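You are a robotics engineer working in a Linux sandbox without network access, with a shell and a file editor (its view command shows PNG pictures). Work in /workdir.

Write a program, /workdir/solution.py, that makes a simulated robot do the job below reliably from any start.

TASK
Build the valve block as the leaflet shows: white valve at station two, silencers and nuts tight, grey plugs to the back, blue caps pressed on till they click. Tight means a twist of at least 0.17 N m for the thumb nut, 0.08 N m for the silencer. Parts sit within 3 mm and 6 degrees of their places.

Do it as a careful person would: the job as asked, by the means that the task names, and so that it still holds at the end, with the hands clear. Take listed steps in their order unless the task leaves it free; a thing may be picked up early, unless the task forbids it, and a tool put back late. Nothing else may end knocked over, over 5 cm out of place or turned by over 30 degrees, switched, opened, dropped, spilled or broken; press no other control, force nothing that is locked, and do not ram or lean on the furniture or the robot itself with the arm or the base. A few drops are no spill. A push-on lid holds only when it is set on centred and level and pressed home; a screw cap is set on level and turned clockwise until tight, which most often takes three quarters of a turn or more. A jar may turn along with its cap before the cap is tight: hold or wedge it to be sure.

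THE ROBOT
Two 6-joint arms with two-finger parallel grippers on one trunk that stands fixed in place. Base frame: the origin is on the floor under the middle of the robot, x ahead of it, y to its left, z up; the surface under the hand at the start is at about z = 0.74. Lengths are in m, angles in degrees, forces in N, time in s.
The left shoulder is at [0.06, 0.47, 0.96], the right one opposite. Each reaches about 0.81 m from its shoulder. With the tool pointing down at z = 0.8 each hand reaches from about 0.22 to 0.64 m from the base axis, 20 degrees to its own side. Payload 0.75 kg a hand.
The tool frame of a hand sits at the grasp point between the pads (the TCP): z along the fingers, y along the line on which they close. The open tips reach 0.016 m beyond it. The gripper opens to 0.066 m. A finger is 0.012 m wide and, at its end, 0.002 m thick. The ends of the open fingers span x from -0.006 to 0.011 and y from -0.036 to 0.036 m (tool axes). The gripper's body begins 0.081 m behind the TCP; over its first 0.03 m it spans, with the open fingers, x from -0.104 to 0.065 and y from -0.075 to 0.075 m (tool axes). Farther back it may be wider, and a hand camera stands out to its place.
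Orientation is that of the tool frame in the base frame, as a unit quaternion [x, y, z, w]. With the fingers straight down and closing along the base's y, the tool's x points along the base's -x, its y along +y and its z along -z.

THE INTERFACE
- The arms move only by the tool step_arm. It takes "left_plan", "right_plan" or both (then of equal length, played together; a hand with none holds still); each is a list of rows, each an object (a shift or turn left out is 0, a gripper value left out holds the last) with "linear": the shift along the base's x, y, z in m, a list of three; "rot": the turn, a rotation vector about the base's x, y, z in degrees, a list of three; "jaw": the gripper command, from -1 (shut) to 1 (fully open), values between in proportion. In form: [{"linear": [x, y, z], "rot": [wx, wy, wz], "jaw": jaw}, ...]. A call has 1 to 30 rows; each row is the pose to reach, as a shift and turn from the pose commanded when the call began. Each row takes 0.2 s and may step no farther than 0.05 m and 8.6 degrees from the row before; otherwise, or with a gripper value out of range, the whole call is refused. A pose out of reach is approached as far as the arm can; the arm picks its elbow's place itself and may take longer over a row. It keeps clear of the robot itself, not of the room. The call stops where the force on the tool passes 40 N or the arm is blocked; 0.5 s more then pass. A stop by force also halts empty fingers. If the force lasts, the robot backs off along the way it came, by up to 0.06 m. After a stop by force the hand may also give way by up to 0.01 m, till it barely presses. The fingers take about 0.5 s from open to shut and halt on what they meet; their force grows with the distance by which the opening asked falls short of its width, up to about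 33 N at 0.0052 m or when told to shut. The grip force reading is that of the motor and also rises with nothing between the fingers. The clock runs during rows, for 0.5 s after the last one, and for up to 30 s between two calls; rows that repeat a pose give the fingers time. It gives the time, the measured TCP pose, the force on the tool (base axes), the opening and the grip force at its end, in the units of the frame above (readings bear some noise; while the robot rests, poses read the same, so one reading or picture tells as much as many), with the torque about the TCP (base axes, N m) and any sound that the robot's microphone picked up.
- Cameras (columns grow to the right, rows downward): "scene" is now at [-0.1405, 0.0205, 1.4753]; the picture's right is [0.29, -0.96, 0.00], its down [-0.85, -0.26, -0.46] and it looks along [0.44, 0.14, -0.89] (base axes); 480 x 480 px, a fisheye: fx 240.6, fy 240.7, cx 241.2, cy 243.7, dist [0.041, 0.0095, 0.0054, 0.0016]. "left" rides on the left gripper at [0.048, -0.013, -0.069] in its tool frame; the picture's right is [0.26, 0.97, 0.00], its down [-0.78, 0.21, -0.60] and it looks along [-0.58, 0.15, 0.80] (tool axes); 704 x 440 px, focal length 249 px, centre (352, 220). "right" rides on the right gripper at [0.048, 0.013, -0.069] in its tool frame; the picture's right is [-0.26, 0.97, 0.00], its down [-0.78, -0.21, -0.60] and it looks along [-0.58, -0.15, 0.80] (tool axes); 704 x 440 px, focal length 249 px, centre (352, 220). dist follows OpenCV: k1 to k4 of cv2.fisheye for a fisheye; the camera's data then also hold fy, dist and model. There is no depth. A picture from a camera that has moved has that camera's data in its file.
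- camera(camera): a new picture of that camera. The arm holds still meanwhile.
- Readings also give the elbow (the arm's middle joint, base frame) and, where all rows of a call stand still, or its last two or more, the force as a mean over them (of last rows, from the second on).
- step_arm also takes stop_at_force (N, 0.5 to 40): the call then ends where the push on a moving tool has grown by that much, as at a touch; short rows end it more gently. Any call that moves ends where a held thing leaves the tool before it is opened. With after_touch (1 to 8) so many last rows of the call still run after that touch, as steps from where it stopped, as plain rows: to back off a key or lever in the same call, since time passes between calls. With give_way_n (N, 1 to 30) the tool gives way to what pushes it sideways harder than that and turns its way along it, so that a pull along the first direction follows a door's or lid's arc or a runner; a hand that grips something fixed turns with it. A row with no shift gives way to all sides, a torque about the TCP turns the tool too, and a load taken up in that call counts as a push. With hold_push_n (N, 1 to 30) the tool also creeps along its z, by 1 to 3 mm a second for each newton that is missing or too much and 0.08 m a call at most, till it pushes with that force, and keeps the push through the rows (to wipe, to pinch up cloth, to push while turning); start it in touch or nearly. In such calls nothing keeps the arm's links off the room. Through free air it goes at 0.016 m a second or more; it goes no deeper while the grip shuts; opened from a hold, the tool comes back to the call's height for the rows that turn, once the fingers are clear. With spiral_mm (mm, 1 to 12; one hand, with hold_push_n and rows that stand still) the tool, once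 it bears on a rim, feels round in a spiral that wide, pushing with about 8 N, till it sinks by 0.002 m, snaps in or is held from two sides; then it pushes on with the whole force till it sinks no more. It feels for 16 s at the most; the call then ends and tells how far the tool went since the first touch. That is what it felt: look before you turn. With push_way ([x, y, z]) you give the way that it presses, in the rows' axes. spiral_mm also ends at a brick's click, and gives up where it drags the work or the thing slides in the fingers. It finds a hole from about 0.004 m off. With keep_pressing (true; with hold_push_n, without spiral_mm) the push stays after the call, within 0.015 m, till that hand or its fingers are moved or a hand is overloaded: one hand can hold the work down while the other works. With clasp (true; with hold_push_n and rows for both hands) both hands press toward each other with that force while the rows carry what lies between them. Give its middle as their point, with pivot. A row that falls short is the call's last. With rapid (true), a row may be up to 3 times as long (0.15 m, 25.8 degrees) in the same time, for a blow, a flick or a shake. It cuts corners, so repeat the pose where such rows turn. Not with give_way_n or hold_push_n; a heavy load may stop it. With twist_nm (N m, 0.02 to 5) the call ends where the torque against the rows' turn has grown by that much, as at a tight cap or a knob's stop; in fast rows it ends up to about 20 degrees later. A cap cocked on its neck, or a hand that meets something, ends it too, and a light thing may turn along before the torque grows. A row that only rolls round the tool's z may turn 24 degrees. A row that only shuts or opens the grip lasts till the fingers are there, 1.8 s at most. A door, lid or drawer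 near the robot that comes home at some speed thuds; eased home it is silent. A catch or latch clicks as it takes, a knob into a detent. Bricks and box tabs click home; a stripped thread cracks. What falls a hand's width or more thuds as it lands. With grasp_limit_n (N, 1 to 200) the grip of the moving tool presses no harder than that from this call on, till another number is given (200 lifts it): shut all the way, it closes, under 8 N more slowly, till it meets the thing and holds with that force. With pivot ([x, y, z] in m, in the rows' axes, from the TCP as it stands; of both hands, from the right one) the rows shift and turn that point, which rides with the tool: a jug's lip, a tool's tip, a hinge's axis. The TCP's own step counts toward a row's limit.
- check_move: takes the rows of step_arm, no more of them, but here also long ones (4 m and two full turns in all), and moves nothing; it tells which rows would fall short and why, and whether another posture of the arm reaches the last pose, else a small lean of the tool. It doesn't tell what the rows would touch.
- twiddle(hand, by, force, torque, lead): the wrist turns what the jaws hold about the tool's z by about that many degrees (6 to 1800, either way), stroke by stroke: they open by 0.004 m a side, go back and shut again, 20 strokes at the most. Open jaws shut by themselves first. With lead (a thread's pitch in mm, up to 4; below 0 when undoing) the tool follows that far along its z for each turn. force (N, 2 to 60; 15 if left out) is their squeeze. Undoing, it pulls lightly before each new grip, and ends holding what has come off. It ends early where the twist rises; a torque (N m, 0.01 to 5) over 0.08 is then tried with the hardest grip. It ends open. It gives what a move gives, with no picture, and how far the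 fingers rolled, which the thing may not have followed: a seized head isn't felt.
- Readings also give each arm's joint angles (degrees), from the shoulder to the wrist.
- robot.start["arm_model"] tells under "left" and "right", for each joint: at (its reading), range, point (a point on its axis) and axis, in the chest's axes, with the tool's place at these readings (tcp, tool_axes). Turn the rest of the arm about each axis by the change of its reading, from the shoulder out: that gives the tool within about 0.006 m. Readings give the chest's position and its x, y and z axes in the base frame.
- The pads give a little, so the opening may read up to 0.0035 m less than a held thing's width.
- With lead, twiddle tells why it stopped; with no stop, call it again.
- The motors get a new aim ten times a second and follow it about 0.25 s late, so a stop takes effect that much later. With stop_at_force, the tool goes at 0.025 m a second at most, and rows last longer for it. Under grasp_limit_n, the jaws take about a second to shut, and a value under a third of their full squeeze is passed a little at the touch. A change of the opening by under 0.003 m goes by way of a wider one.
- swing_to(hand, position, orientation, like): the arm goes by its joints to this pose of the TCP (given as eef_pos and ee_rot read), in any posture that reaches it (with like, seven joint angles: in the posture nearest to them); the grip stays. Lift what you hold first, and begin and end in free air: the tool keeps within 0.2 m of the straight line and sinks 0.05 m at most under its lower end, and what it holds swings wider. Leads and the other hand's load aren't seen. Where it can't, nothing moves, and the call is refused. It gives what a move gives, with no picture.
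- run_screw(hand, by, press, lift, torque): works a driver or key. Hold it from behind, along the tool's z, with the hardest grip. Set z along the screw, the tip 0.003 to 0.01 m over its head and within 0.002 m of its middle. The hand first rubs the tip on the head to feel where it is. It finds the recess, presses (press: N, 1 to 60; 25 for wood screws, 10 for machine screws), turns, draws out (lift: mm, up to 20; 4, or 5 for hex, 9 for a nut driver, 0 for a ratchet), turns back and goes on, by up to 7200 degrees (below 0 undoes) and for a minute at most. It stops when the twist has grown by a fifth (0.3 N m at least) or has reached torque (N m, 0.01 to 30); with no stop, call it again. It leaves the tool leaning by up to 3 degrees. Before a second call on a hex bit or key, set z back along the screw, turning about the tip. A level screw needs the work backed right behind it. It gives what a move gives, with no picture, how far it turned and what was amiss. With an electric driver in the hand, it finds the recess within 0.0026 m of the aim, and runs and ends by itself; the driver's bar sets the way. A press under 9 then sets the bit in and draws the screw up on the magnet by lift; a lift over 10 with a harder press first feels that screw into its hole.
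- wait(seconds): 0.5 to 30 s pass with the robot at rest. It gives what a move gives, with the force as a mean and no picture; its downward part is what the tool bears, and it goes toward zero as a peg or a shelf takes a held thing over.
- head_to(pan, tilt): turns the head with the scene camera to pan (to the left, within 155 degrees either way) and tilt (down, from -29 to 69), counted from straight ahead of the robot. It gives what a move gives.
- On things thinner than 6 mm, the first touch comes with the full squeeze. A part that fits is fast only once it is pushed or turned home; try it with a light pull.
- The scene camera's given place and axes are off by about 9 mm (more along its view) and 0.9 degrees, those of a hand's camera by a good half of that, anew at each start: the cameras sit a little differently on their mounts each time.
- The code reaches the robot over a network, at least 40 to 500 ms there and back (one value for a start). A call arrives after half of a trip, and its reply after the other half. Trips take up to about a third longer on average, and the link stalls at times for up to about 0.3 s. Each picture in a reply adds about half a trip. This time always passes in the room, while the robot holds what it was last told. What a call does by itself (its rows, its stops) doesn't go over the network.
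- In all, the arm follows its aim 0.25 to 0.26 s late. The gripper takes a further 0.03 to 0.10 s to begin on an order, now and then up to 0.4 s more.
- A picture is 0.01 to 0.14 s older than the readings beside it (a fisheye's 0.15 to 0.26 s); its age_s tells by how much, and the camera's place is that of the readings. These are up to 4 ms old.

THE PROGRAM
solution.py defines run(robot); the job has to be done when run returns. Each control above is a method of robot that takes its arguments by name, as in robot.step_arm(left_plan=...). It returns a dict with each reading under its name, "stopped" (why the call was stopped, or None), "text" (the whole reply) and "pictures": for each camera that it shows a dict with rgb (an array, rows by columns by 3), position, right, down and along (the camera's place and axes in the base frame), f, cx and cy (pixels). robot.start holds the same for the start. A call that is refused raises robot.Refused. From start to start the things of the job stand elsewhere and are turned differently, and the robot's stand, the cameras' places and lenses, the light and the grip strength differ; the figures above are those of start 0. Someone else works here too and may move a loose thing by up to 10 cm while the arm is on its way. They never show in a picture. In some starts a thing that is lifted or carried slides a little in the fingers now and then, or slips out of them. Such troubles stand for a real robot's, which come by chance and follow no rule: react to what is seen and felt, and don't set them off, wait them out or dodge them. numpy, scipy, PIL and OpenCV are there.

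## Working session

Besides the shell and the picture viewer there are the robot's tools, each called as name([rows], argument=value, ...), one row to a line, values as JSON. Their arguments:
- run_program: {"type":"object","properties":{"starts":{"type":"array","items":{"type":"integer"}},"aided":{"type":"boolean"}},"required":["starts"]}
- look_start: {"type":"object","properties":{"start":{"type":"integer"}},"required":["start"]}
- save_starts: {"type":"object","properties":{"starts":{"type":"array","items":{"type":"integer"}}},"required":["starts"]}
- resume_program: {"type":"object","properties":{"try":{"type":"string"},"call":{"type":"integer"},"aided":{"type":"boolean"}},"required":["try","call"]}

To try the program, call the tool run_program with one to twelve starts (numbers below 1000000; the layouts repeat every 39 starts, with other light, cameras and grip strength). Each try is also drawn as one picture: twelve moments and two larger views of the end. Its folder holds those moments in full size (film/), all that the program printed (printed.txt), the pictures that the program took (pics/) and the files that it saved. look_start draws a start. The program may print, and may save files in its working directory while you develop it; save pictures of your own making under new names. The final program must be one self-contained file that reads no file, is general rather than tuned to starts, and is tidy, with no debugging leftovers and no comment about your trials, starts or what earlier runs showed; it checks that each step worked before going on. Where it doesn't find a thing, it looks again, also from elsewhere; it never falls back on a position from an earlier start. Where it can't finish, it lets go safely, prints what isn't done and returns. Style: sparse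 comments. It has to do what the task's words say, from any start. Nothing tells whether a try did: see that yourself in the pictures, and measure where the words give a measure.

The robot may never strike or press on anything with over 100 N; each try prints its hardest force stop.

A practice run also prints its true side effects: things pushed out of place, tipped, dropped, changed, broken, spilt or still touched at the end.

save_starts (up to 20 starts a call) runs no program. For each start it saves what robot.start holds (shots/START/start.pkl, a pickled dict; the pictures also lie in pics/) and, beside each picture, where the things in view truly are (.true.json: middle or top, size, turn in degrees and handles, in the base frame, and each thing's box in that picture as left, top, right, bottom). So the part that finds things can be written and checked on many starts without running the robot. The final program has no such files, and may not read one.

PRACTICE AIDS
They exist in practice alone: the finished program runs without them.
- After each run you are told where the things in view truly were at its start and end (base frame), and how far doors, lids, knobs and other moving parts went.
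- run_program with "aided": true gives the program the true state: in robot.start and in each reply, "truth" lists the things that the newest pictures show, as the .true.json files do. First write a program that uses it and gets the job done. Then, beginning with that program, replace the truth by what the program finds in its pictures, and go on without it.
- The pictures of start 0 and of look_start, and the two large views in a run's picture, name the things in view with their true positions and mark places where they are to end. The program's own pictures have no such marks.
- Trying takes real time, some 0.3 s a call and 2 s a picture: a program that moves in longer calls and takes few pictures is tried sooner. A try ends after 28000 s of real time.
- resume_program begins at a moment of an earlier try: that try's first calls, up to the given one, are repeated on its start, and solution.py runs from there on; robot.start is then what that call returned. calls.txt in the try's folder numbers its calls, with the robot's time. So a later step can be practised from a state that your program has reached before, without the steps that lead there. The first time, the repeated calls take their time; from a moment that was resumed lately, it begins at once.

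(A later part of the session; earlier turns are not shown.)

```bash
cd /workdir && cat src/e_vision.py src/f_find.py
```

```text
# ---------------------------------------------------------------- hand cameras

FOCAL, CENTRE, FRAME = 249.0, np.array([351.5, 219.5]), np.array([704, 440])
EDGE_NOISE = 1.8
Fit = collections.namedtuple("Fit", "T quality seen information")


def camera_pose(data):
    u, _, v = np.linalg.svd(np.array([data["right"], data["down"], data["along"]]).T)
    T = pose(np.array(data["position"]) * 1000)
    T[:3, :3] = u @ v
    return T


def project(P):
    return FOCAL * P[..., :2] / np.maximum(P[..., 2:], 1) + CENTRE


def sample(image, uv):
    flat = np.clip(uv, -9e3, 9e3).reshape(len(uv), -1, 2).astype(np.float32)
    return cv2.remap(image, flat, None, cv2.INTER_LINEAR, borderMode=cv2.BORDER_REPLICATE).reshape(*uv.shape[:-1], -1)


def tones(rgb, on_table):
    """Each pixel's blueness, greenness and brightness on a log scale, counted from the mat's."""
    r, g, b = np.log(cv2.GaussianBlur(rgb.astype(np.float32), (0, 0), 0.8) + 6).transpose(2, 0, 1)
    image = np.dstack([b - r, g - (r + b) / 2, (r + g + b) / 3])
    seen = sample(image, on_table)
    seen = seen[(seen[:, 0] > 0.05) & (seen[:, 0] < 0.8) & (abs(seen[:, 1]) < 0.15) & (seen[:, 2] > 4)]
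    if len(seen) < 20:
        return image - np.float32([0.38, 0, 4.7])
    return image - np.median(seen[seen[:, 0] > np.percentile(seen[:, 0], 85) - 0.12], axis=0)


@functools.lru_cache(None)
def fingers(width):
    s = Shape()
    for side in (-1, 1):
        def inner(x, z):
            return np.array([x, side * (width / 2 + 0.102 * (16 - z)), z])

        def outer(x, z):
            return np.array([x, side * (width / 2 + 2.42 + 0.433 * (16 - z)), z])

        face = np.array([0.0, -side, 0.0])
        s.line(inner(6.7, 16), inner(-1, 16), face, -UP, 0, 2)
        s.line(inner(-2.67, 14), inner(-22.32, -40), face, -UP).line(outer(8.09, 14), outer(15.03, -20), face, -UP)
        s.line(inner(-0.3, -7.17), inner(-17.25, -53.68), face, face, 0, 0.5)
        s.line(inner(2.53, -5.9), inner(9.67, -41.69), face, face, 0, 0.5)
        s.solid([f(x, z) for f in (inner, outer) for x, z in ((7.7, 16), (-2, 16), (19, -39), (-22, -39))])
        knuckle = ((19, -38), (24, -43), (26, -50), (24, -57), (-22, -39), (-30, -60), (21, -81), (-30, -81))
        s.solid([[x, side * (width / 2 + y), z] for y in (5.6, 28) for x, z in knuckle])
    return s


class Picture:
    """A hand camera's picture, with the camera's pose and a mask over the fingers."""

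    def __init__(self, rgb, camera, arm=None, q=None):
        self.rgb, self.camera, self.arm, self.q = rgb, camera, arm, q
        self.image = cv2.GaussianBlur(np.sqrt(rgb.astype(np.float32) + 8) * 16, (0, 0), 0.7)
        self.mask = np.full(rgb.shape[:2], 255, np.uint8)
        self.mask[4:-4, 4:-4] = 0

    def pixels(self, points):
        return project(apply(inv(self.camera), points))

    def silhouette(self, shape, T, grow=0):
        mask = np.zeros_like(self.mask)
        for corners in shape.corners:
            P = apply(inv(self.camera) @ T, corners)
            if P[:, 2].max() > 5:
                cv2.fillConvexPoly(mask, cv2.convexHull(project(P).round().astype(np.int32)), 255)
        return cv2.dilate(mask, np.ones((2 * grow + 1,) * 2, np.uint8))

    def cover(self, shape, T):
        self.mask |= self.silhouette(shape, T, 3)

    def free(self, uv):
        return sample(self.mask, uv)[..., 0] == 0

    def colours(self):
        """For each colour, how well each pixel matches it."""
        uv = lattice(range(8, FRAME[0], 16), range(8, FRAME[1], 16))
        channels = cv2.split(tones(self.rgb, uv[self.free(uv)]))
        offs = ([np.maximum(low - c, c - high) / soft for c, low, high, soft in zip(channels, ends[::2], ends[1::2], (0.06, 0.04, 0.2))]
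                for ends in COLOURS.values())
        return [np.clip(1 - np.max(off, axis=0), 0, 1) for off in offs]

    def grain(self):
        """The strength of the edge at each pixel, times the cosine and sine of twice its direction."""
        soft = cv2.GaussianBlur(self.image, (0, 0), 1.5)
        x, y = cv2.Sobel(soft, -1, 1, 0), cv2.Sobel(soft, -1, 0, 1)
        c, s = (x * x - y * y).sum(2), (2 * x * y).sum(2)
        size = np.hypot(c, s) + 1
        return np.dstack([c, s]) * (np.minimum(np.sqrt(size) / 55, 1) / size)[..., None]

    def showing(self, colour):
        return np.uint8(255 * (self.colours[list(COLOURS).index(colour)] > 0.9)) & ~self.mask

    def unhidden(self, rows, T, others):
        eye = self.camera[:3, 3]
        for other in others:
            points = apply(T, rows[:, :3])
            if (norm(np.cross(unit(points - eye), other.middle() - eye), axis=1) < other.shape.radius).any():
                rows = rows[~other.shape.hides(apply(inv(other.T), eye), apply(inv(other.T), points))]
        return rows

    def outline(self, shape, T, others=(), most=9999):
        return self.unhidden(shape.outline(apply(inv(T), self.camera[:3, 3]), most), T, others)

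    def likeness(self, shape, T, others=(), shifts=np.zeros(3), most=200):
        """How much of the shape has its own colours; what is out of sight counts against it."""
        whole = shape.face(apply(inv(T), self.camera[:3, 3]), most)
        skin, match, area = self.unhidden(whole, T, others), 0, 1e-6
        for colour in np.unique(skin[:, 7]).astype(int):
            rows = skin[skin[:, 7] == colour]
            uv = project(apply(inv(self.camera) @ T, rows[:, :3]) + (shifts @ self.camera[:3, :3])[..., None, :])
            free = self.free(uv)
            match, area = match + sample(self.colours[colour], uv)[..., 0] * free @ rows[:, 6], area + free @ rows[:, 6]
        return match / (0.5 * area + 0.5 * whole[:, 6].sum())

    def rays(self, T, edges):
        """Edge points in the camera's frame, their pixels, and their directions along and across."""
        T = inv(self.camera) @ T
        P = apply(T, edges[:, :3])
        uv = project(P)
        along = unit(project(P + 0.1 * edges[:, 3:6] @ T[:3, :3].T) - uv)
        return P, uv, along, along[:, ::-1] * [-1, 1]

    def nearest_edges(self, uv, along, across, polarity, radius):
        """The offset and the contrast of the best edge across each point."""
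        s = np.arange(-radius - 2, radius + 2.01, 0.5)
        strip = s[:, None, None] * across[:, None, None] + np.array([[-1.0], [0], [1]]) * along[:, None, None]
        profile = sample(self.image, uv[:, None, None] + strip).mean(2)
        step = profile[:, 2:] - profile[:, :-2]
        size = np.where(step.sum(2) * polarity[:, None] < 0, 0, norm(step, axis=2) / 1.73)
        peak = (size[:, 1:-1] >= size[:, :-2]) & (size[:, 1:-1] > size[:, 2:])
        k = (peak * np.sqrt(size[:, 1:-1]) * np.exp(-0.5 * (s[2:-2] / (0.8 * radius)) ** 2)).argmax(1)
        i = np.arange(len(k))
        a, b, c = size[i, k], size[i, k + 1], size[i, k + 2]
        return s[k + 2] + 0.25 * (a - c) / np.minimum(a - 2 * b + c, -1e-6) * peak[i, k], b * peak[i, k]

    def fit(self, shape, T, cov, radii=(6, 4, 3, 2, 2), others=(), start=None):
        """Moves the shape till its edges lie on those of the picture; T and cov are the prior."""
        prior, stiffness = T, np.linalg.inv(cov)
        T = T if start is None else start
        for n, radius in enumerate(radii):
            if n % 2 == 0:
                edges = self.outline(shape, T, others)
                edges = edges[self.free(self.rays(T, edges)[1])] if len(edges) else edges
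            if len(edges) < 10:
                return Fit(prior, 0.0, 0.0, np.zeros((6, 6)))
            P, uv, along, across = self.rays(T, edges)
            offset, contrast = self.nearest_edges(uv, along, across, edges[:, 12], radius)
            weight = np.clip((contrast - 1.5) / 5, 0, 1) * edges[:, 13]
            g = (np.c_[across * FOCAL, -((uv - CENTRE) * across).sum(1)] / P[:, 2:]) @ (inv(self.camera) @ T)[:3, :3]
            J = np.c_[g, np.radians(np.cross(edges[:, :3], g))]
            x, pull = np.zeros(6), stiffness @ twist_of(inv(prior) @ T)
            for scale in (0.6, 0.6, 0.3, 0.3, 0.3):
                w = weight / (1 + ((offset - J @ x) / (radius * scale)) ** 2) ** 2 / EDGE_NOISE ** 2
                x = np.linalg.solve(J.T * w @ J + stiffness, J.T @ (w * offset) - pull)
            T = T @ pose(x[:3], x[3:])
        seen = edges[:, 13].sum()
        return Fit(T, (weight * (abs(offset - J @ x) < 0.8)).sum() / (seen + 3), seen, J.T * w @ J)

    def search(self, shape, T, span, step, yaws, others=(), keep=4):
        """The poses on a level grid round T that match the picture's edges and colours best."""
        line = step * np.arange(-round(span / step), round(span / step) + 1)
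        grid, found = lattice(line, line, [0]), []
        for yaw in yaws:
            turned = yawed(apply(T, shape.middle), yaw) @ T
            edges = self.outline(shape, turned, others, 50 + 1.5 * shape.radius)
            if len(edges):
                P, _, _, across = self.rays(turned, edges)
                uv = project(P + (grid @ self.camera[:3, :3])[:, None])
                (x, y), grain, free = across.T, sample(self.grain, uv), self.free(uv)
                support = np.maximum(grain[..., 0] * (x * x - y * y) + grain[..., 1] * 2 * x * y, 0)
                score = support * free @ edges[:, 13] / (free @ edges[:, 13] + 0.1 * edges[:, 13].sum())
                score *= 0.05 + self.likeness(shape, turned, others, grid, 40) ** 2
                found.append((score.max(), pose(grid[score.argmax()]) @ turned))
        return [T for _, T in sorted(found, key=lambda f: -f[0])[:keep]]


def find_mount(rgb, given, width):
    """The camera's true pose on the tool, from where the open fingers show."""
    picture, shape = Picture(rgb, given), fingers(round(width))
    P, _, _, across = picture.rays(np.eye(4), shape.edges[shape.edges[:, 13] >= 1])
    line = np.arange(-12, 12.1, 1.5)
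    grid = np.array(list(itertools.product(line, line, np.arange(-20, 20.1, 2))), np.float32)
    uv = project(P + grid[:, None])
    grey = cv2.GaussianBlur(np.minimum(picture.image.mean(2), 170), (0, 0), 2)
    score = np.minimum(abs(sample(grey, uv + 3 * across) - sample(grey, uv - 3 * across)), 25).mean((1, 2))
    start = pose(given[:3, :3] @ grid[score.argmax()])
    return tr(x=0.27) @ inv(picture.fit(shape, start, spread(5, 5, 5, 0.5, 0.5, 0.5)).T) @ given


# ---------------------------------------------------------------- finding things

SCORE = operator.attrgetter("score")
LYING = spread(3, 3, 2, 0.5, 0.5, 8)
# The rest is also sought under the seal and the bar on the rest, at these heights.
ALONGSIDE = {("rest", "seal"): 0, ("bar", "rest"): 15}


def scene_pixels(data, points):
    P = apply(inv(camera_pose(data)), points)
    r = np.hypot(P[..., :1], P[..., 1:2]) + 1e-9
    t = np.arctan2(r, P[..., 2:])
    bent = t * np.polyval([*data["dist"][::-1], 1], t * t)
    return P[..., :2] * bent / r * [data["f"], data["fy"]] + [data["cx"], data["cy"]]


def find_in_scene(data):
    """The rough poses of the manifold and the leaflet, each with a score."""
    image = tones(data["rgb"], scene_pixels(data, lattice(range(300, 700, 15), range(-400, 400, 15), [TABLE])))
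    mat = np.float32((abs(image[..., 0]) < 0.17) & (abs(image[..., 2]) < 0.6))
    pale = np.float32(image[..., 0] < -0.17) * np.clip((image[..., 2] + 0.6) / 0.4, 0, 1)

    def best_place(*patches):
        places = lattice(range(300, 1000, 20), range(-300, 301, 25), range(-130, -49, 8))
        for _ in range(3):
            scores = np.zeros(len(places))
            for yaw in np.unique(places[:, 2]):
                chosen = places[:, 2] == yaw
                for points, shows in patches:
                    P = apply(tr(z=TABLE) @ rz(yaw), points) + places[chosen, None] * [1, 1, 0]
                    scores[chosen] += sample(shows, scene_pixels(data, P)).mean((1, 2)) / len(patches)
            best = places[np.argsort(-scores)[:1 if len(places) > 5000 else 12]].mean(0)
            places = best + lattice(range(-16, 17, 4), range(-20, 21, 4), range(-5, 6))
        return tr(*best[:2], TABLE) @ rz(best[2]), scores.max()

    along = np.linspace(-1, 1, 15)
    block = np.vstack([lattice(150 * along, [-44], [5]), lattice(143 * along, [-20, 0, 24], [DECK])])
    around = np.vstack([lattice(150 * along, [-62, 78], [0]), lattice([-172, 172], 45 * along, [0])])
    sheet = np.vstack([lattice(202 * along, [0.36 * z - 96], [z]) for z in (8, 20, 120, 250)])
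    before = np.vstack([lattice(200 * along, [-108], [0]), lattice([-224, 224], 30 * along - 70, [0])])
    return best_place((block, pale), (around, mat)), best_place((sheet, pale * (image[..., 2] > 0.2)), (before, mat))


def blobs(picture, colour, known):
    """The middle and the size of each patch of that colour on the table."""
    mat = cv2.morphologyEx(picture.showing("mat"), cv2.MORPH_OPEN, np.ones((11, 11), np.uint8))
    if not mat.any():
        return []
    patches = picture.showing(colour) & cv2.fillConvexPoly(mat, cv2.convexHull(cv2.findNonZero(mat)), 255)
    for thing in known:
        patches &= ~picture.silhouette(thing.shape, thing.T, 1)
    _, _, stats, centres = cv2.connectedComponentsWithStats(cv2.morphologyEx(patches, cv2.MORPH_OPEN, np.ones((3, 3), np.uint8)))
    return zip(centres[1:], stats[1:, cv2.CC_STAT_AREA])


def rated(picture, kind, fit, others):
    """A sighting, scored by its edges, its colours and how it stands out from its surroundings."""
    shape = SHAPES[kind]
    ring = picture.silhouette(shape, fit.T, 5) & ~picture.silhouette(shape, fit.T, 2)
    for other in others:
        if norm(other.middle() - fit.T[:3, 3]) < other.shape.radius + shape.radius:
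            ring &= ~picture.silhouette(other.shape, other.T)
    alike = np.count_nonzero(ring & picture.showing(KINDS[kind].colour)) / (1 + np.count_nonzero(ring))
    score = fit.quality * picture.likeness(shape, fit.T, others) * (1 - 0.7 * alike)
    return Thing(kind, fit.T, score * (1 if tilt_of(fit.T) < 45 else 0.88))


def best_match(picture, kind, starts, cov, others, radii=(4, 3, 2, 2)):
    """The best sighting that comes of fitting from each of the starts."""
    shape = SHAPES[kind]
    fits = [picture.fit(shape, T, about(inv(T) @ pose(apply(T, shape.middle)), cov), radii, others) for T in starts]
    return max((rated(picture, kind, fit, others) for fit in fits), key=SCORE, default=Thing(kind, np.eye(4)))


def sightings(picture, kind, known):
    """Things of that kind in the picture, however they lie."""
    shape, eye = SHAPES[kind], picture.camera[:3, 3]
    for thing in known:
        if (kind, thing.kind) in ALONGSIDE and norm(thing.middle() - eye) < 400:
            T = tr(*thing.T[:2, 3], TABLE + ALONGSIDE[kind, thing.kind]) @ rz(yaw_of(thing.T))
            starts = [picture.search(shape, T @ tr(y=y), 12, 2, (-3, 0, 3), known, 1) for y in range(-48, 49, 24)]
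            yield best_match(picture, kind, sum(starts, []), LYING, known)
    for centre, area in blobs(picture, KINDS[kind].colour, known):
        ray = picture.camera[:3, :3] @ np.r_[(centre - CENTRE) / FOCAL, 1]
        best = Thing(kind, np.eye(4))
        for rest, level in itertools.product(KINDS[kind].rests, KINDS[kind].levels):
            depth = (TABLE + level + apply(rest, shape.middle)[2] - eye[2]) / ray[2]
            T = tr(*(eye + depth * ray)[:2], TABLE + level) @ rest
            if best.score < 0.75 and 0 < depth * norm(ray) < 480 and 0.2 < area / (1 + picture.silhouette(shape, T).sum() / 255) < 2.5:
                span, yaws = 3 + shape.radius / 4, headings(kind, rest, min(18, 500 / shape.radius))
                starts = picture.search(shape, T, span, max(span / 6, depth / 120), yaws, known, 4)
                best = max(best, best_match(picture, kind, starts, LYING, known), key=SCORE)
        if best.score > 0:
            yield best
```

```bash
cd /workdir && cat src/g_arm.py src/h_plan.py
```

```text
# ---------------------------------------------------------------- calibration

def gravity(hand, q):
    """The arm's own weight as a torque on each joint (N m)."""
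    T, points, axes = chain(hand, q)
    centres = (points[1] + points[2]) / 2, (points[2] + points[3]) / 2, 0.55 * points[4] + 0.45 * T[:3, 3]
    levers = sum((c - points) * (np.arange(6) <= last)[:, None] for c, last in zip(centres, (1, 2, 4)))
    return 0.00785 * (levers[:, 0] * axes[:, 1] - levers[:, 1] * axes[:, 0])


class Belief:
    """A Kalman filter over both arms' errors and the manifold's place on the table."""
    # Joint offsets, sag, shift and tilt of the stand, shift and turn of the camera.
    ARM = [0.9, 0.5, 0.4, 2, 3.5, 2.5] + [0.05, 0.1, 0.15, 0.15] + [6, 6, 6, 0.3, 0.3] + [0.25] * 3 + [0.12] * 3

    def __init__(self):
        self.x, self.cov = np.zeros(45), spread(*self.ARM, *self.ARM, 0, 0, 0)

    def errors(self, hand, x=None):
        return (self.x if x is None else x)[21 * HANDS.index(hand):][:21]

    def tool(self, hand, q, load, x=None):
        e = self.errors(hand, x)
        return pose(e[10:13], (*e[13:15], 0)) @ forward(hand, q + e[:6] + np.r_[0, e[6:10], 0] * load)

    def lens(self, hand, x=None):
        e = self.errors(hand, x)
        return pose(e[15:18], e[18:])

    def rough_joints(self, hand, T):
        e = self.errors(hand)
        return backward(hand, inv(pose(e[10:13], (*e[13:15], 0))) @ T) - e[:6]

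    def joints(self, hand, T):
        q = self.rough_joints(hand, T)
        return q - np.r_[0, self.errors(hand)[6:10], 0] * gravity(hand, q)

    def manifold(self, x=None):
        x = self.x if x is None else x
        return pose((x[42], x[43], TABLE), (0, 0, x[44]))

    def put_manifold(self, T, shift, turn):
        self.x[42:] = T[0, 3], T[1, 3], yaw_of(T)
        self.doubt_manifold(shift, turn)

    def doubt_manifold(self, shift, turn):
        self.cov[42:, 42:] += spread(shift, shift, turn)

    def slopes(self, view, hand, x):
        here, A = inv(view(x)), np.zeros((6, 45))
        for k in np.r_[21 * HANDS.index(hand) + np.arange(21), 42:45]:
            A[:, k] = twist_of(here @ view(x + 0.01 * np.eye(45)[k])) / 0.01
        return A

    def update(self, view, hand, fit, floor):
        """view(x) is the manifold's pose in a picture for the state x; fit is where it was found."""
        x, prior = self.x, view(self.x)
        A = self.slopes(view, hand, x)
        noise = np.linalg.inv(fit.information + 1e-6 * np.eye(6))
        pull = noise @ np.linalg.solve(A @ self.cov @ A.T + floor, twist_of(inv(prior) @ fit.T))
        for _ in range(4):
            gain = self.cov @ A.T @ np.linalg.inv(A @ self.cov @ A.T + floor + noise)
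            x, last = self.x + gain @ (twist_of(inv(view(x)) @ fit.T) + pull + A @ (x - self.x)), x
            if abs(x - last).max() < 0.3:
                break
            A = self.slopes(view, hand, x)
        keep = np.eye(45) - gain @ A
        self.x, self.cov = x, keep @ self.cov @ keep.T + gain @ (floor + noise) @ gain.T


# ---------------------------------------------------------------- arms

JOINT_SIGNS = {"left": np.array([-1, 1, 1, -1, 1, -1]), "right": np.ones(6)}
SAG = np.array([0, 0.195, 0.09, 0.6, 0.6, 0])
FRICTION = np.array([0.13, 0.75, 0.45, 0.15, 0.28, 0.25])
# Each joint comes to a low pose from the same side, so that its friction always acts alike.
RUN_IN = np.array([0.6, 2.0, 1.4, -1.2, -3.0, 1.5])
OPEN = 66.0
PAD = np.array([3.1, 0, 14.0])


def rows_between(hand, a, b, shift=45.0):
    """How many rows it takes to go straight from one set of joint angles to another."""
    n = 1
    while True:
        Ts = [forward(hand, q) for q in np.linspace(a, b, n + 1)]
        worst = max(max(norm(t[:3]) / shift, norm(t[3:]) / 8.2) for t in (twist_of(inv(s) @ T) for s, T in zip(Ts, Ts[1:])))
        if worst <= 1:
            return n
        n = int(np.ceil(n * worst))


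def play(plans, **options):
    """Runs rows of joint aims, a list for each arm. Returns why they were stopped, or None."""
    for first in range(0, len(next(iter(plans.values()))), 30):
        parts = {arm: aims[first:first + 30] for arm, aims in plans.items()}
        reply = next(iter(plans)).robot.step_arm(**{arm.hand + "_plan": arm.rows(aims) for arm, aims in parts.items()}, **options)
        for arm, aims in parts.items():
            arm.note(reply)
            arm.aim = arm.resting_aim() if reply["stopped"] else aims[-1]
        if reply["stopped"]:
            return reply["stopped"]
    return None


class Arm:
    def __init__(self, robot, hand, belief):
        self.robot, self.hand, self.belief = robot, hand, belief
        self.snapped = False
        self.note(robot.start)
        self.aim, self.way = self.q, np.zeros(6)
        self.held, self.grip = None, None
        data = robot.start["pictures"][hand]
        side = 1 if hand == "left" else -1
        self.given_mount = camera_pose({"position": (0.048, -0.0128 * side, -0.0694), "right": (0.2567 * side, 0.9665, 0),
                                        "down": (-0.7747, 0.2058 * side, -0.5978), "along": (-0.5778, 0.1535 * side, 0.8016)})
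        self.mount = find_mount(data["rgb"], self.given_mount, self.width)

    def fused(self, q, T, turn_weight):
        weights = np.r_[1, 1, 1, [turn_weight] * 3]
        here = forward(self.hand, q)
        J = weights[:, None] * self.slopes(q)
        miss = weights * np.r_[(T - here)[:3, 3], turn_of(T @ inv(here))]
        return q + np.linalg.solve(J.T @ J + 4 * np.eye(6), J.T @ miss)

    def note(self, reply):
        read = {key[len(self.hand) + 1:]: np.array(value) for key, value in reply.items() if key.startswith(self.hand)}
        q = read["joint angles"][[0, 1, 3, 4, 5, 6]] * JOINT_SIGNS[self.hand]
        self.q = self.fused(q, pose(1000 * read["eef_pos"]), 0)
        self.width = 1000 * float(read["gripper_width"])
        self.snapped |= "snap" in reply["text"]
        self.force, self.torque = read["contact_force"], read["ft_torque"]

    def slopes(self, q, point=(0, 0, 0)):
        """Shift (mm) and turn (degrees) of a point of the tool for a degree of each joint."""
        T, points, axes = chain(self.hand, q)
        return np.c_[np.radians(np.cross(axes, apply(T, point) - points)), axes].T

    def tool(self, q=None):
        q = self.q if q is None else q
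        return self.belief.tool(self.hand, q, gravity(self.hand, q))

    def joints(self, T):
        return self.belief.joints(self.hand, T)

    def strain(self, T):
        return strain(self.belief.rough_joints(self.hand, T))

    def rows(self, aims):
        start = forward(self.hand, self.aim)
        return [{"linear": ((T - start)[:3, 3] / 1000).tolist(), "rot": turn_of(T @ inv(start)).tolist()}
                for T in (forward(self.hand, q) for q in aims)]

    def resting_aim(self):
        return self.q - SAG * gravity(self.hand, self.q)

    def command(self, aims, shift=45.0, **options):
        rows = [self.aim]
        for aim in aims:
            rows += list(np.linspace(rows[-1], aim, rows_between(self.hand, rows[-1], aim, shift) + 1)[1:])
        return play({self: rows[1:]}, **options)

    def aims_for(self, path):
        """What to command so that the joints follow the path despite their sag and friction."""
        aims, last = [], self.q
        for q in path:
            load = gravity(self.hand, q)
            self.way, last = np.clip(self.way + (q - last) / 0.15, -1, 1), q
            aims.append(q - SAG * load + self.way * (FRICTION + [0, 0.058 * load[1], 0, 0, 0, 0]))
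        return aims

    def move(self, path, **options):
        return self.command(self.aims_for(path), **options)

    def run_in(self, T, path=(), **options):
        """Goes along the path and on to T, and reckons the command, which drifts, from where it ends."""
        stopped = self.move([*path, *(self.joints(T) - k * RUN_IN for k in (1, 1, 0.5, 0.15, 0, 0))], **options)
        if not stopped:
            self.aim = self.aims_for([self.q])[0]
        return stopped

    def ease(self, push=0.0):
        """Aims the arm so that it stays where it is and bears down with so many newtons."""
        self.way = np.zeros(6)
        torques = -push * np.degrees(self.slopes(self.q, PAD)[2]) / 1000
        return self.command([self.resting_aim() + SAG * torques] * 2)

    def raised(self, q, height):
        """The joint angles with the tool at least that high, drawn in where the reach ends."""
        T = self.tool(q)
        if T[2, 3] >= height:
            return q
        T[2, 3] = height
        inward = pose(unit((SHOULDER[self.hand] - apply(T, (0, 0, -HAND))) * [1, 1, 0]))
        while (up := self.joints(T))[2] < min(JOINT_LOW[2], q[2] - 2):
            T = inward @ T
        return np.r_[up[:5], q[5] + wrap(up[5] - q[5])]

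    def lift(self, by):
        heights = self.tool()[2, 3] + np.r_[np.arange(4, by, 12), by, by]
        return self.move([self.raised(self.q, z) for z in heights])

    def roll(self, to, step=23.0, **options):
        angles = np.linspace(self.aim[5], to, 2 + int(abs(to - self.aim[5]) / step))[1:]
        return play({self: [np.r_[self.aim[:5], a] for a in angles]}, **options)

    def jaws(self, width):
        row = {"jaw": float(np.clip(2 * width / OPEN - 1, -1, 1))}
        self.note(self.robot.step_arm(**{self.hand + "_plan": [row]}))

    def miss(self, T, point):
        here = self.tool()
        return np.r_[apply(T, point) - apply(here, point), turn_of(T @ inv(here))]

    def edge_to(self, T, point, **options):
        """A small step toward T in which no joint but the last turns back against its friction."""
        weights = np.array([1, 1, 0.5, 0.5, 0.5, 1])
        A = np.vstack([weights[:, None] * self.slopes(self.q, point) * np.sign(RUN_IN), 0.1 * np.eye(6)])
        miss = self.miss(T, point)
        wanted = miss - np.clip(0.5 * miss, -0.5, 0.5)
        step = lsq_linear(A, np.r_[weights * wanted, np.zeros(6)], ([0, 0, 0, 0, 0, -np.inf], np.inf), method="bvls").x
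        return self.command([self.aim + np.sign(RUN_IN) * step] * 2, **options)

    def home_in(self, T, point, tolerance):
        """Comes down till a point of the tool is just over its place in T, anew if it strays."""
        miss = self.miss(T, point)
        for attempt in range(5):
            if attempt or norm(miss[:2]) > 3 or norm(miss[3:]) > 1.5 or not 8 < -miss[2] < 22:
                if self.run_in(tr(z=14) @ T):
                    raise Trouble("the hand met something")
            for _ in range(12):
                miss = self.miss(T, point)
                if -miss[2] < 4 and norm(miss[:2]) < tolerance * (1 + attempt / 3):
                    return
                if -miss[2] < 1:
                    break
                if self.edge_to(tr(z=max(2, -0.6 * miss[2] - 1)) @ T, point):
                    raise Trouble("the hand met something")

    def sink(self, T, point, beyond=2):
        """Goes down toward T in short steps till something bears the tool."""
        lag, height = 0, -self.miss(T, point)[2]
        while lag < 4 and height > -beyond:
            step, before = np.clip(height + 1, 3, 6), height
            self.edge_to(tr(z=height - step - 0.5) @ T, point)
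            height = -self.miss(T, point)[2]
            lag = max(0, lag + step - (before - height) - 0.5)

    def look(self):
        data = self.robot.camera(camera=self.hand)["pictures"][self.hand]
        self.q = self.fused(self.q, camera_pose(data) @ inv(self.given_mount), 3)
        picture = Picture(data["rgb"], self.camera(), self, self.q)
        picture.cover(fingers(round(self.width)), self.tool())
        return picture

    def camera(self, q=None):
        return self.tool(q) @ self.mount @ self.belief.lens(self.hand)


# ---------------------------------------------------------------- planning

Grip = collections.namedtuple("Grip", "T width cost")
Move = collections.namedtuple("Move", "thing arm grip place seat")
HANDLING = 14.0


@functools.lru_cache(None)
def hand_points(width):
    """Points on the fingers, and sparser ones on the camera and the gripper's body."""
    tips = [(x, side * (width / 2 + y), 16 - d) for side in (-1, 1) for d in range(0, 57, 4)
            for x in np.linspace(-1.7 - 0.364 * d, 8 + 0.21 * d, 4 + d // 8) for y in np.linspace(0.1 * d, 2.4 + 0.433 * d, 2 + d // 20)]
    body = [(x, side * (width / 2 + y), -50) for side in (-1, 1) for x in range(-30, 27, 8) for y in (6, 13, 20, 28)]
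    body += list(itertools.product((40, 50, 60), range(-25, 26, 10), [-60]))
    body += list(itertools.product(np.linspace(-104, 65, 17), np.linspace(-75, 75, 15), [-81]))
    return np.array(tips), np.array(body, float)


class Relief:
    """A height map of what stands on the table, widened by several margins."""
    CELL, CORNER, MARGINS = 2.0, np.array([60.0, -900.0]), (2, 4, 6, 10, 14)

    def __init__(self, things, solids=()):
        heights = np.full((900, 520), TABLE, np.float32)
        solids = [*solids, *(apply(thing.T, corners) for thing in things for corners in thing.shape.corners)]
        for P in sorted(solids, key=lambda P: P[:, 2].max()):
            cells = (16 * (P[:, :2] - self.CORNER) / self.CELL).astype(np.int32)
            cv2.fillConvexPoly(heights, cv2.convexHull(cells), P[:, 2].max(), shift=4)
        self.maps = [cv2.dilate(heights, cv2.getStructuringElement(cv2.MORPH_ELLIPSE, (m + 1, m + 1))) for m in self.MARGINS]

    def cells(self, points):
        cells = np.clip((points[..., :2] - self.CORNER) / self.CELL + 0.5, 0, (519, 899)).astype(int)
        return cells[..., 1], cells[..., 0]

    def over(self, points, level):
        """How far the lowest of the points is over the relief."""
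        return (points[..., 2] - self.maps[level][self.cells(points)]).min(-1)

    def room(self, points):
        """How far each point is from the nearest thing, seen from above."""
        return self.CELL * cv2.distanceTransform(np.uint8(self.maps[0] == TABLE), cv2.DIST_L2, 5)[self.cells(points)]

    def crowding(self, tools, width):
        """For each tool pose, a cost that grows as the hand's room shrinks."""
        tips, body = (P @ tools[:, :3, :3].swapaxes(1, 2) + tools[:, None, :3, 3] for P in hand_points(round(width)))
        costs = np.full(len(tools), np.inf)
        for level, cost in ((2, 0), (1, 3), (0, 12)):
            left = np.flatnonzero(costs > cost)
            costs[left[(self.over(tips[left], level) > -2.5) & (self.over(body[left], level + 2) > 3 + 4 * level)]] = cost
        return costs


def viewpoint(arm, relief, target, distance, turn=0, lean=0):
    """A tool pose, as near to the asked one as the arm allows, whose camera shows the target."""
    toward = target - SHOULDER[arm.hand]
    yaw = np.degrees(np.arctan2(toward[1], toward[0]))
    options = lattice(turn * np.array([1, 0.7, 0.4, 0]), range(0, 55, 6), distance + np.array([0, 30, 60, 100, 150]))
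    tools = np.array([rz(yaw + a) @ DOWN @ ry(-b) for a, b, _ in options])
    tools[:, :3, 3] = [target - apply(T @ arm.mount, d * unit([0, -0.3, 1])) for T, d in zip(tools, options[:, 2])]
    costs = arm.strain(tools) + relief.crowding(tr(z=-30) @ tools, OPEN) + norm((options - [turn, lean, distance]) / [8, 5, 15], axis=1)
    return tools[costs.argmin()] if costs.min() < np.inf else None


def pinches(centre, yaws, width, cost, pad=PAD):
    return [Grip(tr(*centre) @ rz(yaw) @ DOWN @ ry(lean) @ tr(*-pad), width, cost) for yaw in yaws for lean in np.arange(-180, 180, 7.5)]


@functools.lru_cache(None)
def grips_for(kind):
    turns, pad = np.arange(0, 360, 180 if KINDS[kind].period else 30), PAD * [kind not in TWISTS, 1, 1]
    return [grip for centre, yaw, width, cost in PINCHES[kind] for grip in pinches(centre, yaw + turns, width, cost, pad)]


def grip_costs(arms, grips, T, relief=None, play=0, lean=58):
    """For each arm and grip, the cost of holding a part at T and of opening the jaws by play there."""
    tools, widths, costs = (np.array(column) for column in zip(*grips))
    tools = T @ tools
    leans = np.degrees(np.arccos(np.clip(-tools[:, 2, 2], -1, 1)))
    table = np.full((len(arms), len(grips)), np.inf)
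    for width in np.unique(widths):
        k = np.flatnonzero((widths == width) & (leans < lean) & (abs(tools[:, 2, 1]) < 0.2))
        table[:, k] = [np.maximum(arm.strain(tools[k]), arm.strain(tr(z=40) @ tools[k])) for arm in arms]
        k = k[np.isfinite(table[:, k]).any(0)]
        table[:, k] += costs[k] + (leans[k] / 10) ** 2 + (relief.crowding(tools[k], min(OPEN, width + play)) if relief else 0)
    return table


def seat_costs(arms, kind, manifold, seat, relief=None):
    """The poses in which a part fills its seat, and the costs of the grips in each."""
    seats = [seat @ rz(a) for a in range(0, 360, KINDS[kind].period or 30)]
    return seats, np.array([grip_costs(arms, grips_for(kind), tr(z=3) @ manifold @ T, relief, 6, 1 if kind in TWISTS else 40) for T in seats])
```

```bash
cd /workdir && cat src/i_bench.py
```

```text
# ---------------------------------------------------------------- the bench

PARK = {"left": tr(300, 620, 1000) @ DOWN, "right": tr(300, -620, 1000) @ DOWN}
FIT_FLOOR = spread(0.25, 0.25, 0.25, 0.08, 0.08, 0.08)
# Views on an arm's own side of the manifold: x, y from the manifold, distance, turn and lean.
TABLE_VIEWS = [(x, y, 280, 0, 0) for x, y in ((300, 60), (300, 330), (470, 300), (610, 360), (660, 130))]


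class Bench:
    """What is known of the things on the table, and how the arms move among them and look at them."""

    def __init__(self, robot):
        self.robot, self.belief = robot, Belief()
        self.arms = [Arm(robot, hand, self.belief) for hand in HANDS]
        self.manifold = Thing("manifold", np.eye(4))
        self.things, self.table_points, self.last_loss = [self.manifold], None, None

    def others(self, *without):
        return [t for t in self.things if t not in without]

    def loose(self, kind=None):
        return [t for t in self.things if t.seat is None and t.kind in PINCHES and kind in (None, t.kind)]

    def follow_manifold(self):
        self.manifold.T = self.belief.manifold()
        for thing in self.things:
            if thing.seat is not None:
                thing.T = self.manifold.T @ thing.seat

    def route(self, arm, goal):
        """Joint angles that lead over everything on the table to the goal."""
        relief = Relief(self.others(arm.held))
        points = np.vstack(hand_points(round(arm.width)))
        if arm.held:
            points = np.vstack([points, apply(arm.grip, arm.held.shape.edges[:, :3])])
        line = np.linspace(arm.q, goal, 2 * rows_between(arm.hand, arm.q, goal, 30) + 1)
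        tools = [arm.tool(q) for q in line]
        height = max(T[2, 3] - relief.over(apply(T, points), 4) for T in tools) + 25
        path = [arm.raised(q, height) for q in line[::2]]
        up = [arm.raised(arm.q, z) for z in np.arange(tools[0][2, 3] + 12, height - 8, 25)]
        down = [arm.raised(goal, z) for z in np.arange(tools[-1][2, 3], height - 8, 25)]
        return up + path[:len(up) > 0] + path + path[-1:] * (len(down) > 0) + down[::-1]

    def travel(self, arm, T):
        for other in self.arms:
            if other is not arm:
                self.park(other)
        if arm.run_in(T, self.route(arm, arm.joints(T) - RUN_IN)):
            raise Trouble("the arm was stopped on its way")

    def park(self, arm):
        if norm((arm.tool() - PARK[arm.hand])[:3, 3]) > 70 and arm.move(self.route(arm, arm.joints(PARK[arm.hand]))):
            raise Trouble("the arm was stopped on its way")

    def view(self, target, distance=260, turn=0, lean=0, arm=None):
        """Takes a picture of a point, with the nearer arm unless one is given."""
        arm = arm or min(self.arms, key=lambda a: norm(target - SHOULDER[a.hand]))
        T = viewpoint(arm, Relief(self.others(arm.held)), target, distance, turn, lean)
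        if T is not None:
            self.travel(arm, T)
            if not arm.held and arm.width < OPEN - 3:
                arm.jaws(OPEN)
        return arm.look()

    def tour(self, views):
        for arm, side in zip(self.arms, (1, -1)):
            for x, y, distance, turn, lean in views:
                yield self.view(np.array([x, self.manifold.T[1, 3] + side * y, TABLE + 15]), distance, side * turn, lean, arm)

    def see_manifold(self, picture, reach=4):
        """Finds the manifold in a picture and learns from it. Returns whether it was found."""
        belief, arm, q, assumed = self.belief, picture.arm, picture.q, picture.camera
        shape, others = self.manifold.shape, [t for t in self.things if t.seat is not None or t is arm.held]
        load = gravity(arm.hand, q)

        def view(x):
            return assumed @ inv(belief.tool(arm.hand, q, load, x) @ arm.mount @ belief.lens(arm.hand, x)) @ belief.manifold(x)

        A, T = belief.slopes(view, arm.hand, belief.x), view(belief.x)
        cov = A @ belief.cov @ A.T + FIT_FLOOR
        fit = picture.fit(shape, T, cov, (4, 3, 2, 2), others)
        wide = cov + spread(reach, reach, 0, 0, 0, reach / 2)
        shift, turns = np.sqrt(max(wide[0, 0], wide[1, 1])), min(15, round(np.sqrt(wide[5, 5]) / 1.5))
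        radii = (10, 8, 6, 4, 3, 2, 2, 2) if shift > 8 else (6, 4, 3, 2, 2, 2)
        starts = picture.search(shape, T, 2.7 * shift, 3, 3 * np.arange(-turns, turns + 1), others)
        moved = max((picture.fit(shape, T, wide, radii, others, start) for start in starts + [T]), key=lambda f: f.quality)
        if max(fit.quality, moved.quality) < 0.5 or moved.seen < 30 + 3 * reach:
            return False
        if moved.quality > fit.quality + 0.04:
            belief.doubt_manifold(reach, reach / 2)
            fit = moved
        belief.update(view, arm.hand, fit, FIT_FLOOR)
        self.follow_manifold()
        picture.camera = arm.camera(q)
        return True

    def find_manifold(self, arm=None):
        for turn in (0, 50, -50):
            picture = self.view(self.manifold.T[:3, 3], 280, turn, arm=arm)
            if self.see_manifold(picture) or self.see_manifold(picture, 40):
                return
        raise Trouble("the manifold wasn't found")

    def face_manifold(self, pictures):
        """Tells the manifold's front from its back by where the dark ports show."""
        ports, brighter = np.c_[PORTS, [DECK] * 2], 0
        for picture in pictures:
            here, there = (picture.pixels(apply(self.manifold.T @ rz(a), ports)) for a in (0, 180))
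            both = picture.free(here) & picture.free(there[::-1])
            brighter += (sample(picture.image, here) - sample(picture.image, there[::-1]))[both].sum()
        if brighter > 0:
            self.belief.put_manifold(self.manifold.T @ rz(180), 0, 0)
            self.follow_manifold()

    def overview(self):
        """Parks both arms and finds the manifold and the leaflet with the scene camera."""
        lines = {arm: (arm.q, arm.joints(PARK[arm.hand])) for arm in self.arms}
        rows = max(rows_between(arm.hand, *line) for arm, line in lines.items()) + 1
        play({arm: list(np.linspace(*line, rows + 1)[1:]) for arm, line in lines.items()})
        for pan, tilt in ((0, 50), (20, 60), (-20, 40)):
            self.robot.head_to(pan=pan, tilt=tilt)
            (T, score), leaflet = find_in_scene(self.robot.camera(camera="scene")["pictures"]["scene"])
            if score > 0.7:
                self.belief.put_manifold(T, 14, 2)
                self.follow_manifold()
                return Thing("leaflet", *leaflet)
        raise Trouble("the manifold wasn't found")

    def survey(self):
        leaflet = self.overview()
        self.things.append(leaflet)
        behind, pictures = inv(self.manifold.T) @ leaflet.T, []
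        wrist_views = [(self.manifold.T[0, 3], *v) for v in ((0, 280, 0, 0), (90, 230, -60, 0), (100, 210, 70, 0), (30, 230, 0, 35))]
        for picture in self.tour(wrist_views + TABLE_VIEWS):
            pictures.append(picture)
            if self.see_manifold(picture) and len(pictures) == 1:
                self.face_manifold(pictures)
        leaflet.T = self.manifold.T @ rz(180 * (yaw_of(self.manifold.T) > 0)) @ behind
        for picture in pictures:
            picture.camera = picture.arm.camera(picture.q)
        self.face_manifold(pictures)
        self.gather(pictures, KINDS)
        self.find_missing()
        hull = ConvexHull([t.middle()[:2] for t in self.things]).equations
        grid = lattice(range(270, 700, 10), range(-500, 501, 10), [TABLE])
        self.table_points = grid[(grid[:, :2] @ hull[:, :2].T + hull[:, 2] < 10).all(1)]

    def lacking(self, kind):
        return COUNTS[kind] - sum(t.kind == kind for t in self.things)

    def gather(self, pictures, kinds):
        """Takes the best sightings for the things that aren't known yet."""
        for kind in kinds:
            found = [thing for picture in pictures for thing in sightings(picture, kind, self.things)]
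            for thing in sorted(found, key=SCORE, reverse=True):
                apart = all(norm(thing.middle() - t.middle()) > 16 for t in self.things)
                if self.lacking(kind) and apart and thing.score > 0.4:
                    self.things.append(thing)

    def forget(self, thing):
        self.things.remove(thing)
        self.last_loss = np.r_[thing.middle()[:2], TABLE]

    def find_missing(self):
        """Looks for lost parts, first where the last one went missing and then all over the table."""
        near = () if self.last_loss is None else ((260, 0), (260, 80), (260, -80), (340, 0))
        wide = [(x + dx, y + dy, 240, turn, 0) for dx, dy, turn in ((70, -70, -30), (0, 130, 30), (100, 50, 0)) for x, y, *_ in TABLE_VIEWS]
        pictures = itertools.chain((self.view(self.last_loss, *how) for how in near), self.tour(wide))
        while missing := [kind for kind in KINDS if kind in PINCHES and self.lacking(kind)]:
            picture = next(pictures, None)
            if picture is None:
                raise Trouble(f"a {missing[0]} wasn't found")
            self.gather([picture], missing)

    def locate(self, picture, thing):
        """Finds a loose thing anew from close by. Returns whether it lies as it was thought to."""
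        others, middle = self.others(thing), thing.middle()
        ray = (middle - picture.camera[:3, 3]) / (middle[2] - picture.camera[2, 3])
        yaws = (-6, -3, 0, 3, 6) if KINDS[thing.kind].period or tilt_of(thing.T) > 45 else [0]
        starts = [picture.search(thing.shape, pose(z * ray) @ thing.T, 12, 1.5, yaws, others, 1) for z in (-5, 0, 5)]
        best = best_match(picture, thing.kind, sum(starts, []), spread(3, 3, 4, 1, 1, 5), others, (5, 4, 3, 2, 2, 2))
        nearby = [t for t in sightings(picture, thing.kind, others) if norm(t.middle() - middle) < 40 and t.score > best.score + 0.06]
        best = max([best] + nearby, key=SCORE)
        if best.score < 0.28:
            self.forget(thing)
            raise Trouble(f"the {thing.kind} isn't where it was")
        change = inv(thing.T) @ best.T
        if not KINDS[thing.kind].period and tilt_of(change) < 45:
            change = change @ rz(-yaw_of(change))
        thing.T = thing.T @ change
        return norm(thing.middle() - middle) < 16 and norm(turn_of(change)) < 12

    def see_held(self, picture):
        """Measures how the held part sits in the fingers."""
        arm = picture.arm
        thing, pads = arm.held, arm.tool() @ tr(*PAD)
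        T = arm.tool() @ arm.grip
        cov = about(inv(T) @ pads, spread(2, 0.7, 2, 1.5, 4, 1.5))
        slides = [pads @ pose((x, 0, z), (0, a, 0)) @ inv(pads) @ T for x, z, a in lattice((0, -4, 4), (0, -4, 4), (0, -10, 10))]
        fits = [picture.fit(thing.shape, T, cov, (6, 4, 3, 2, 2, 2), start=start) for start in slides]
        fit = max(fits, key=lambda f: f.quality + 0.04 * (f is fits[0]))
        if fit.quality < 0.3:
            raise Trouble(f"the {thing.kind} doesn't sit right in the fingers")
        thing.T = fit.T
        arm.grip = inv(arm.tool()) @ fit.T

    def off_seat(self, picture, thing):
        """A mounted part's pose as seen from its seat, or None if it doesn't show there."""
        others = self.others(thing)
        starts = [thing.T @ tr(z=z) @ rz(a) for z, a in ((0, 0), (4, 0), (8, 0), (0, 10), (0, -10))]
        fits = [picture.fit(thing.shape, T, spread(1, 1, 1.5, 1.5, 1.5, 4), (4, 3, 2, 2), others) for T in starts]
        fit = max(fits, key=lambda f: f.quality + 0.08 * (f is fits[0]))
        if fit.quality < 0.3:
            return None
        off = inv(thing.T) @ fit.T
        return off if KINDS[thing.kind].period else off @ rz(-yaw_of(off))
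```

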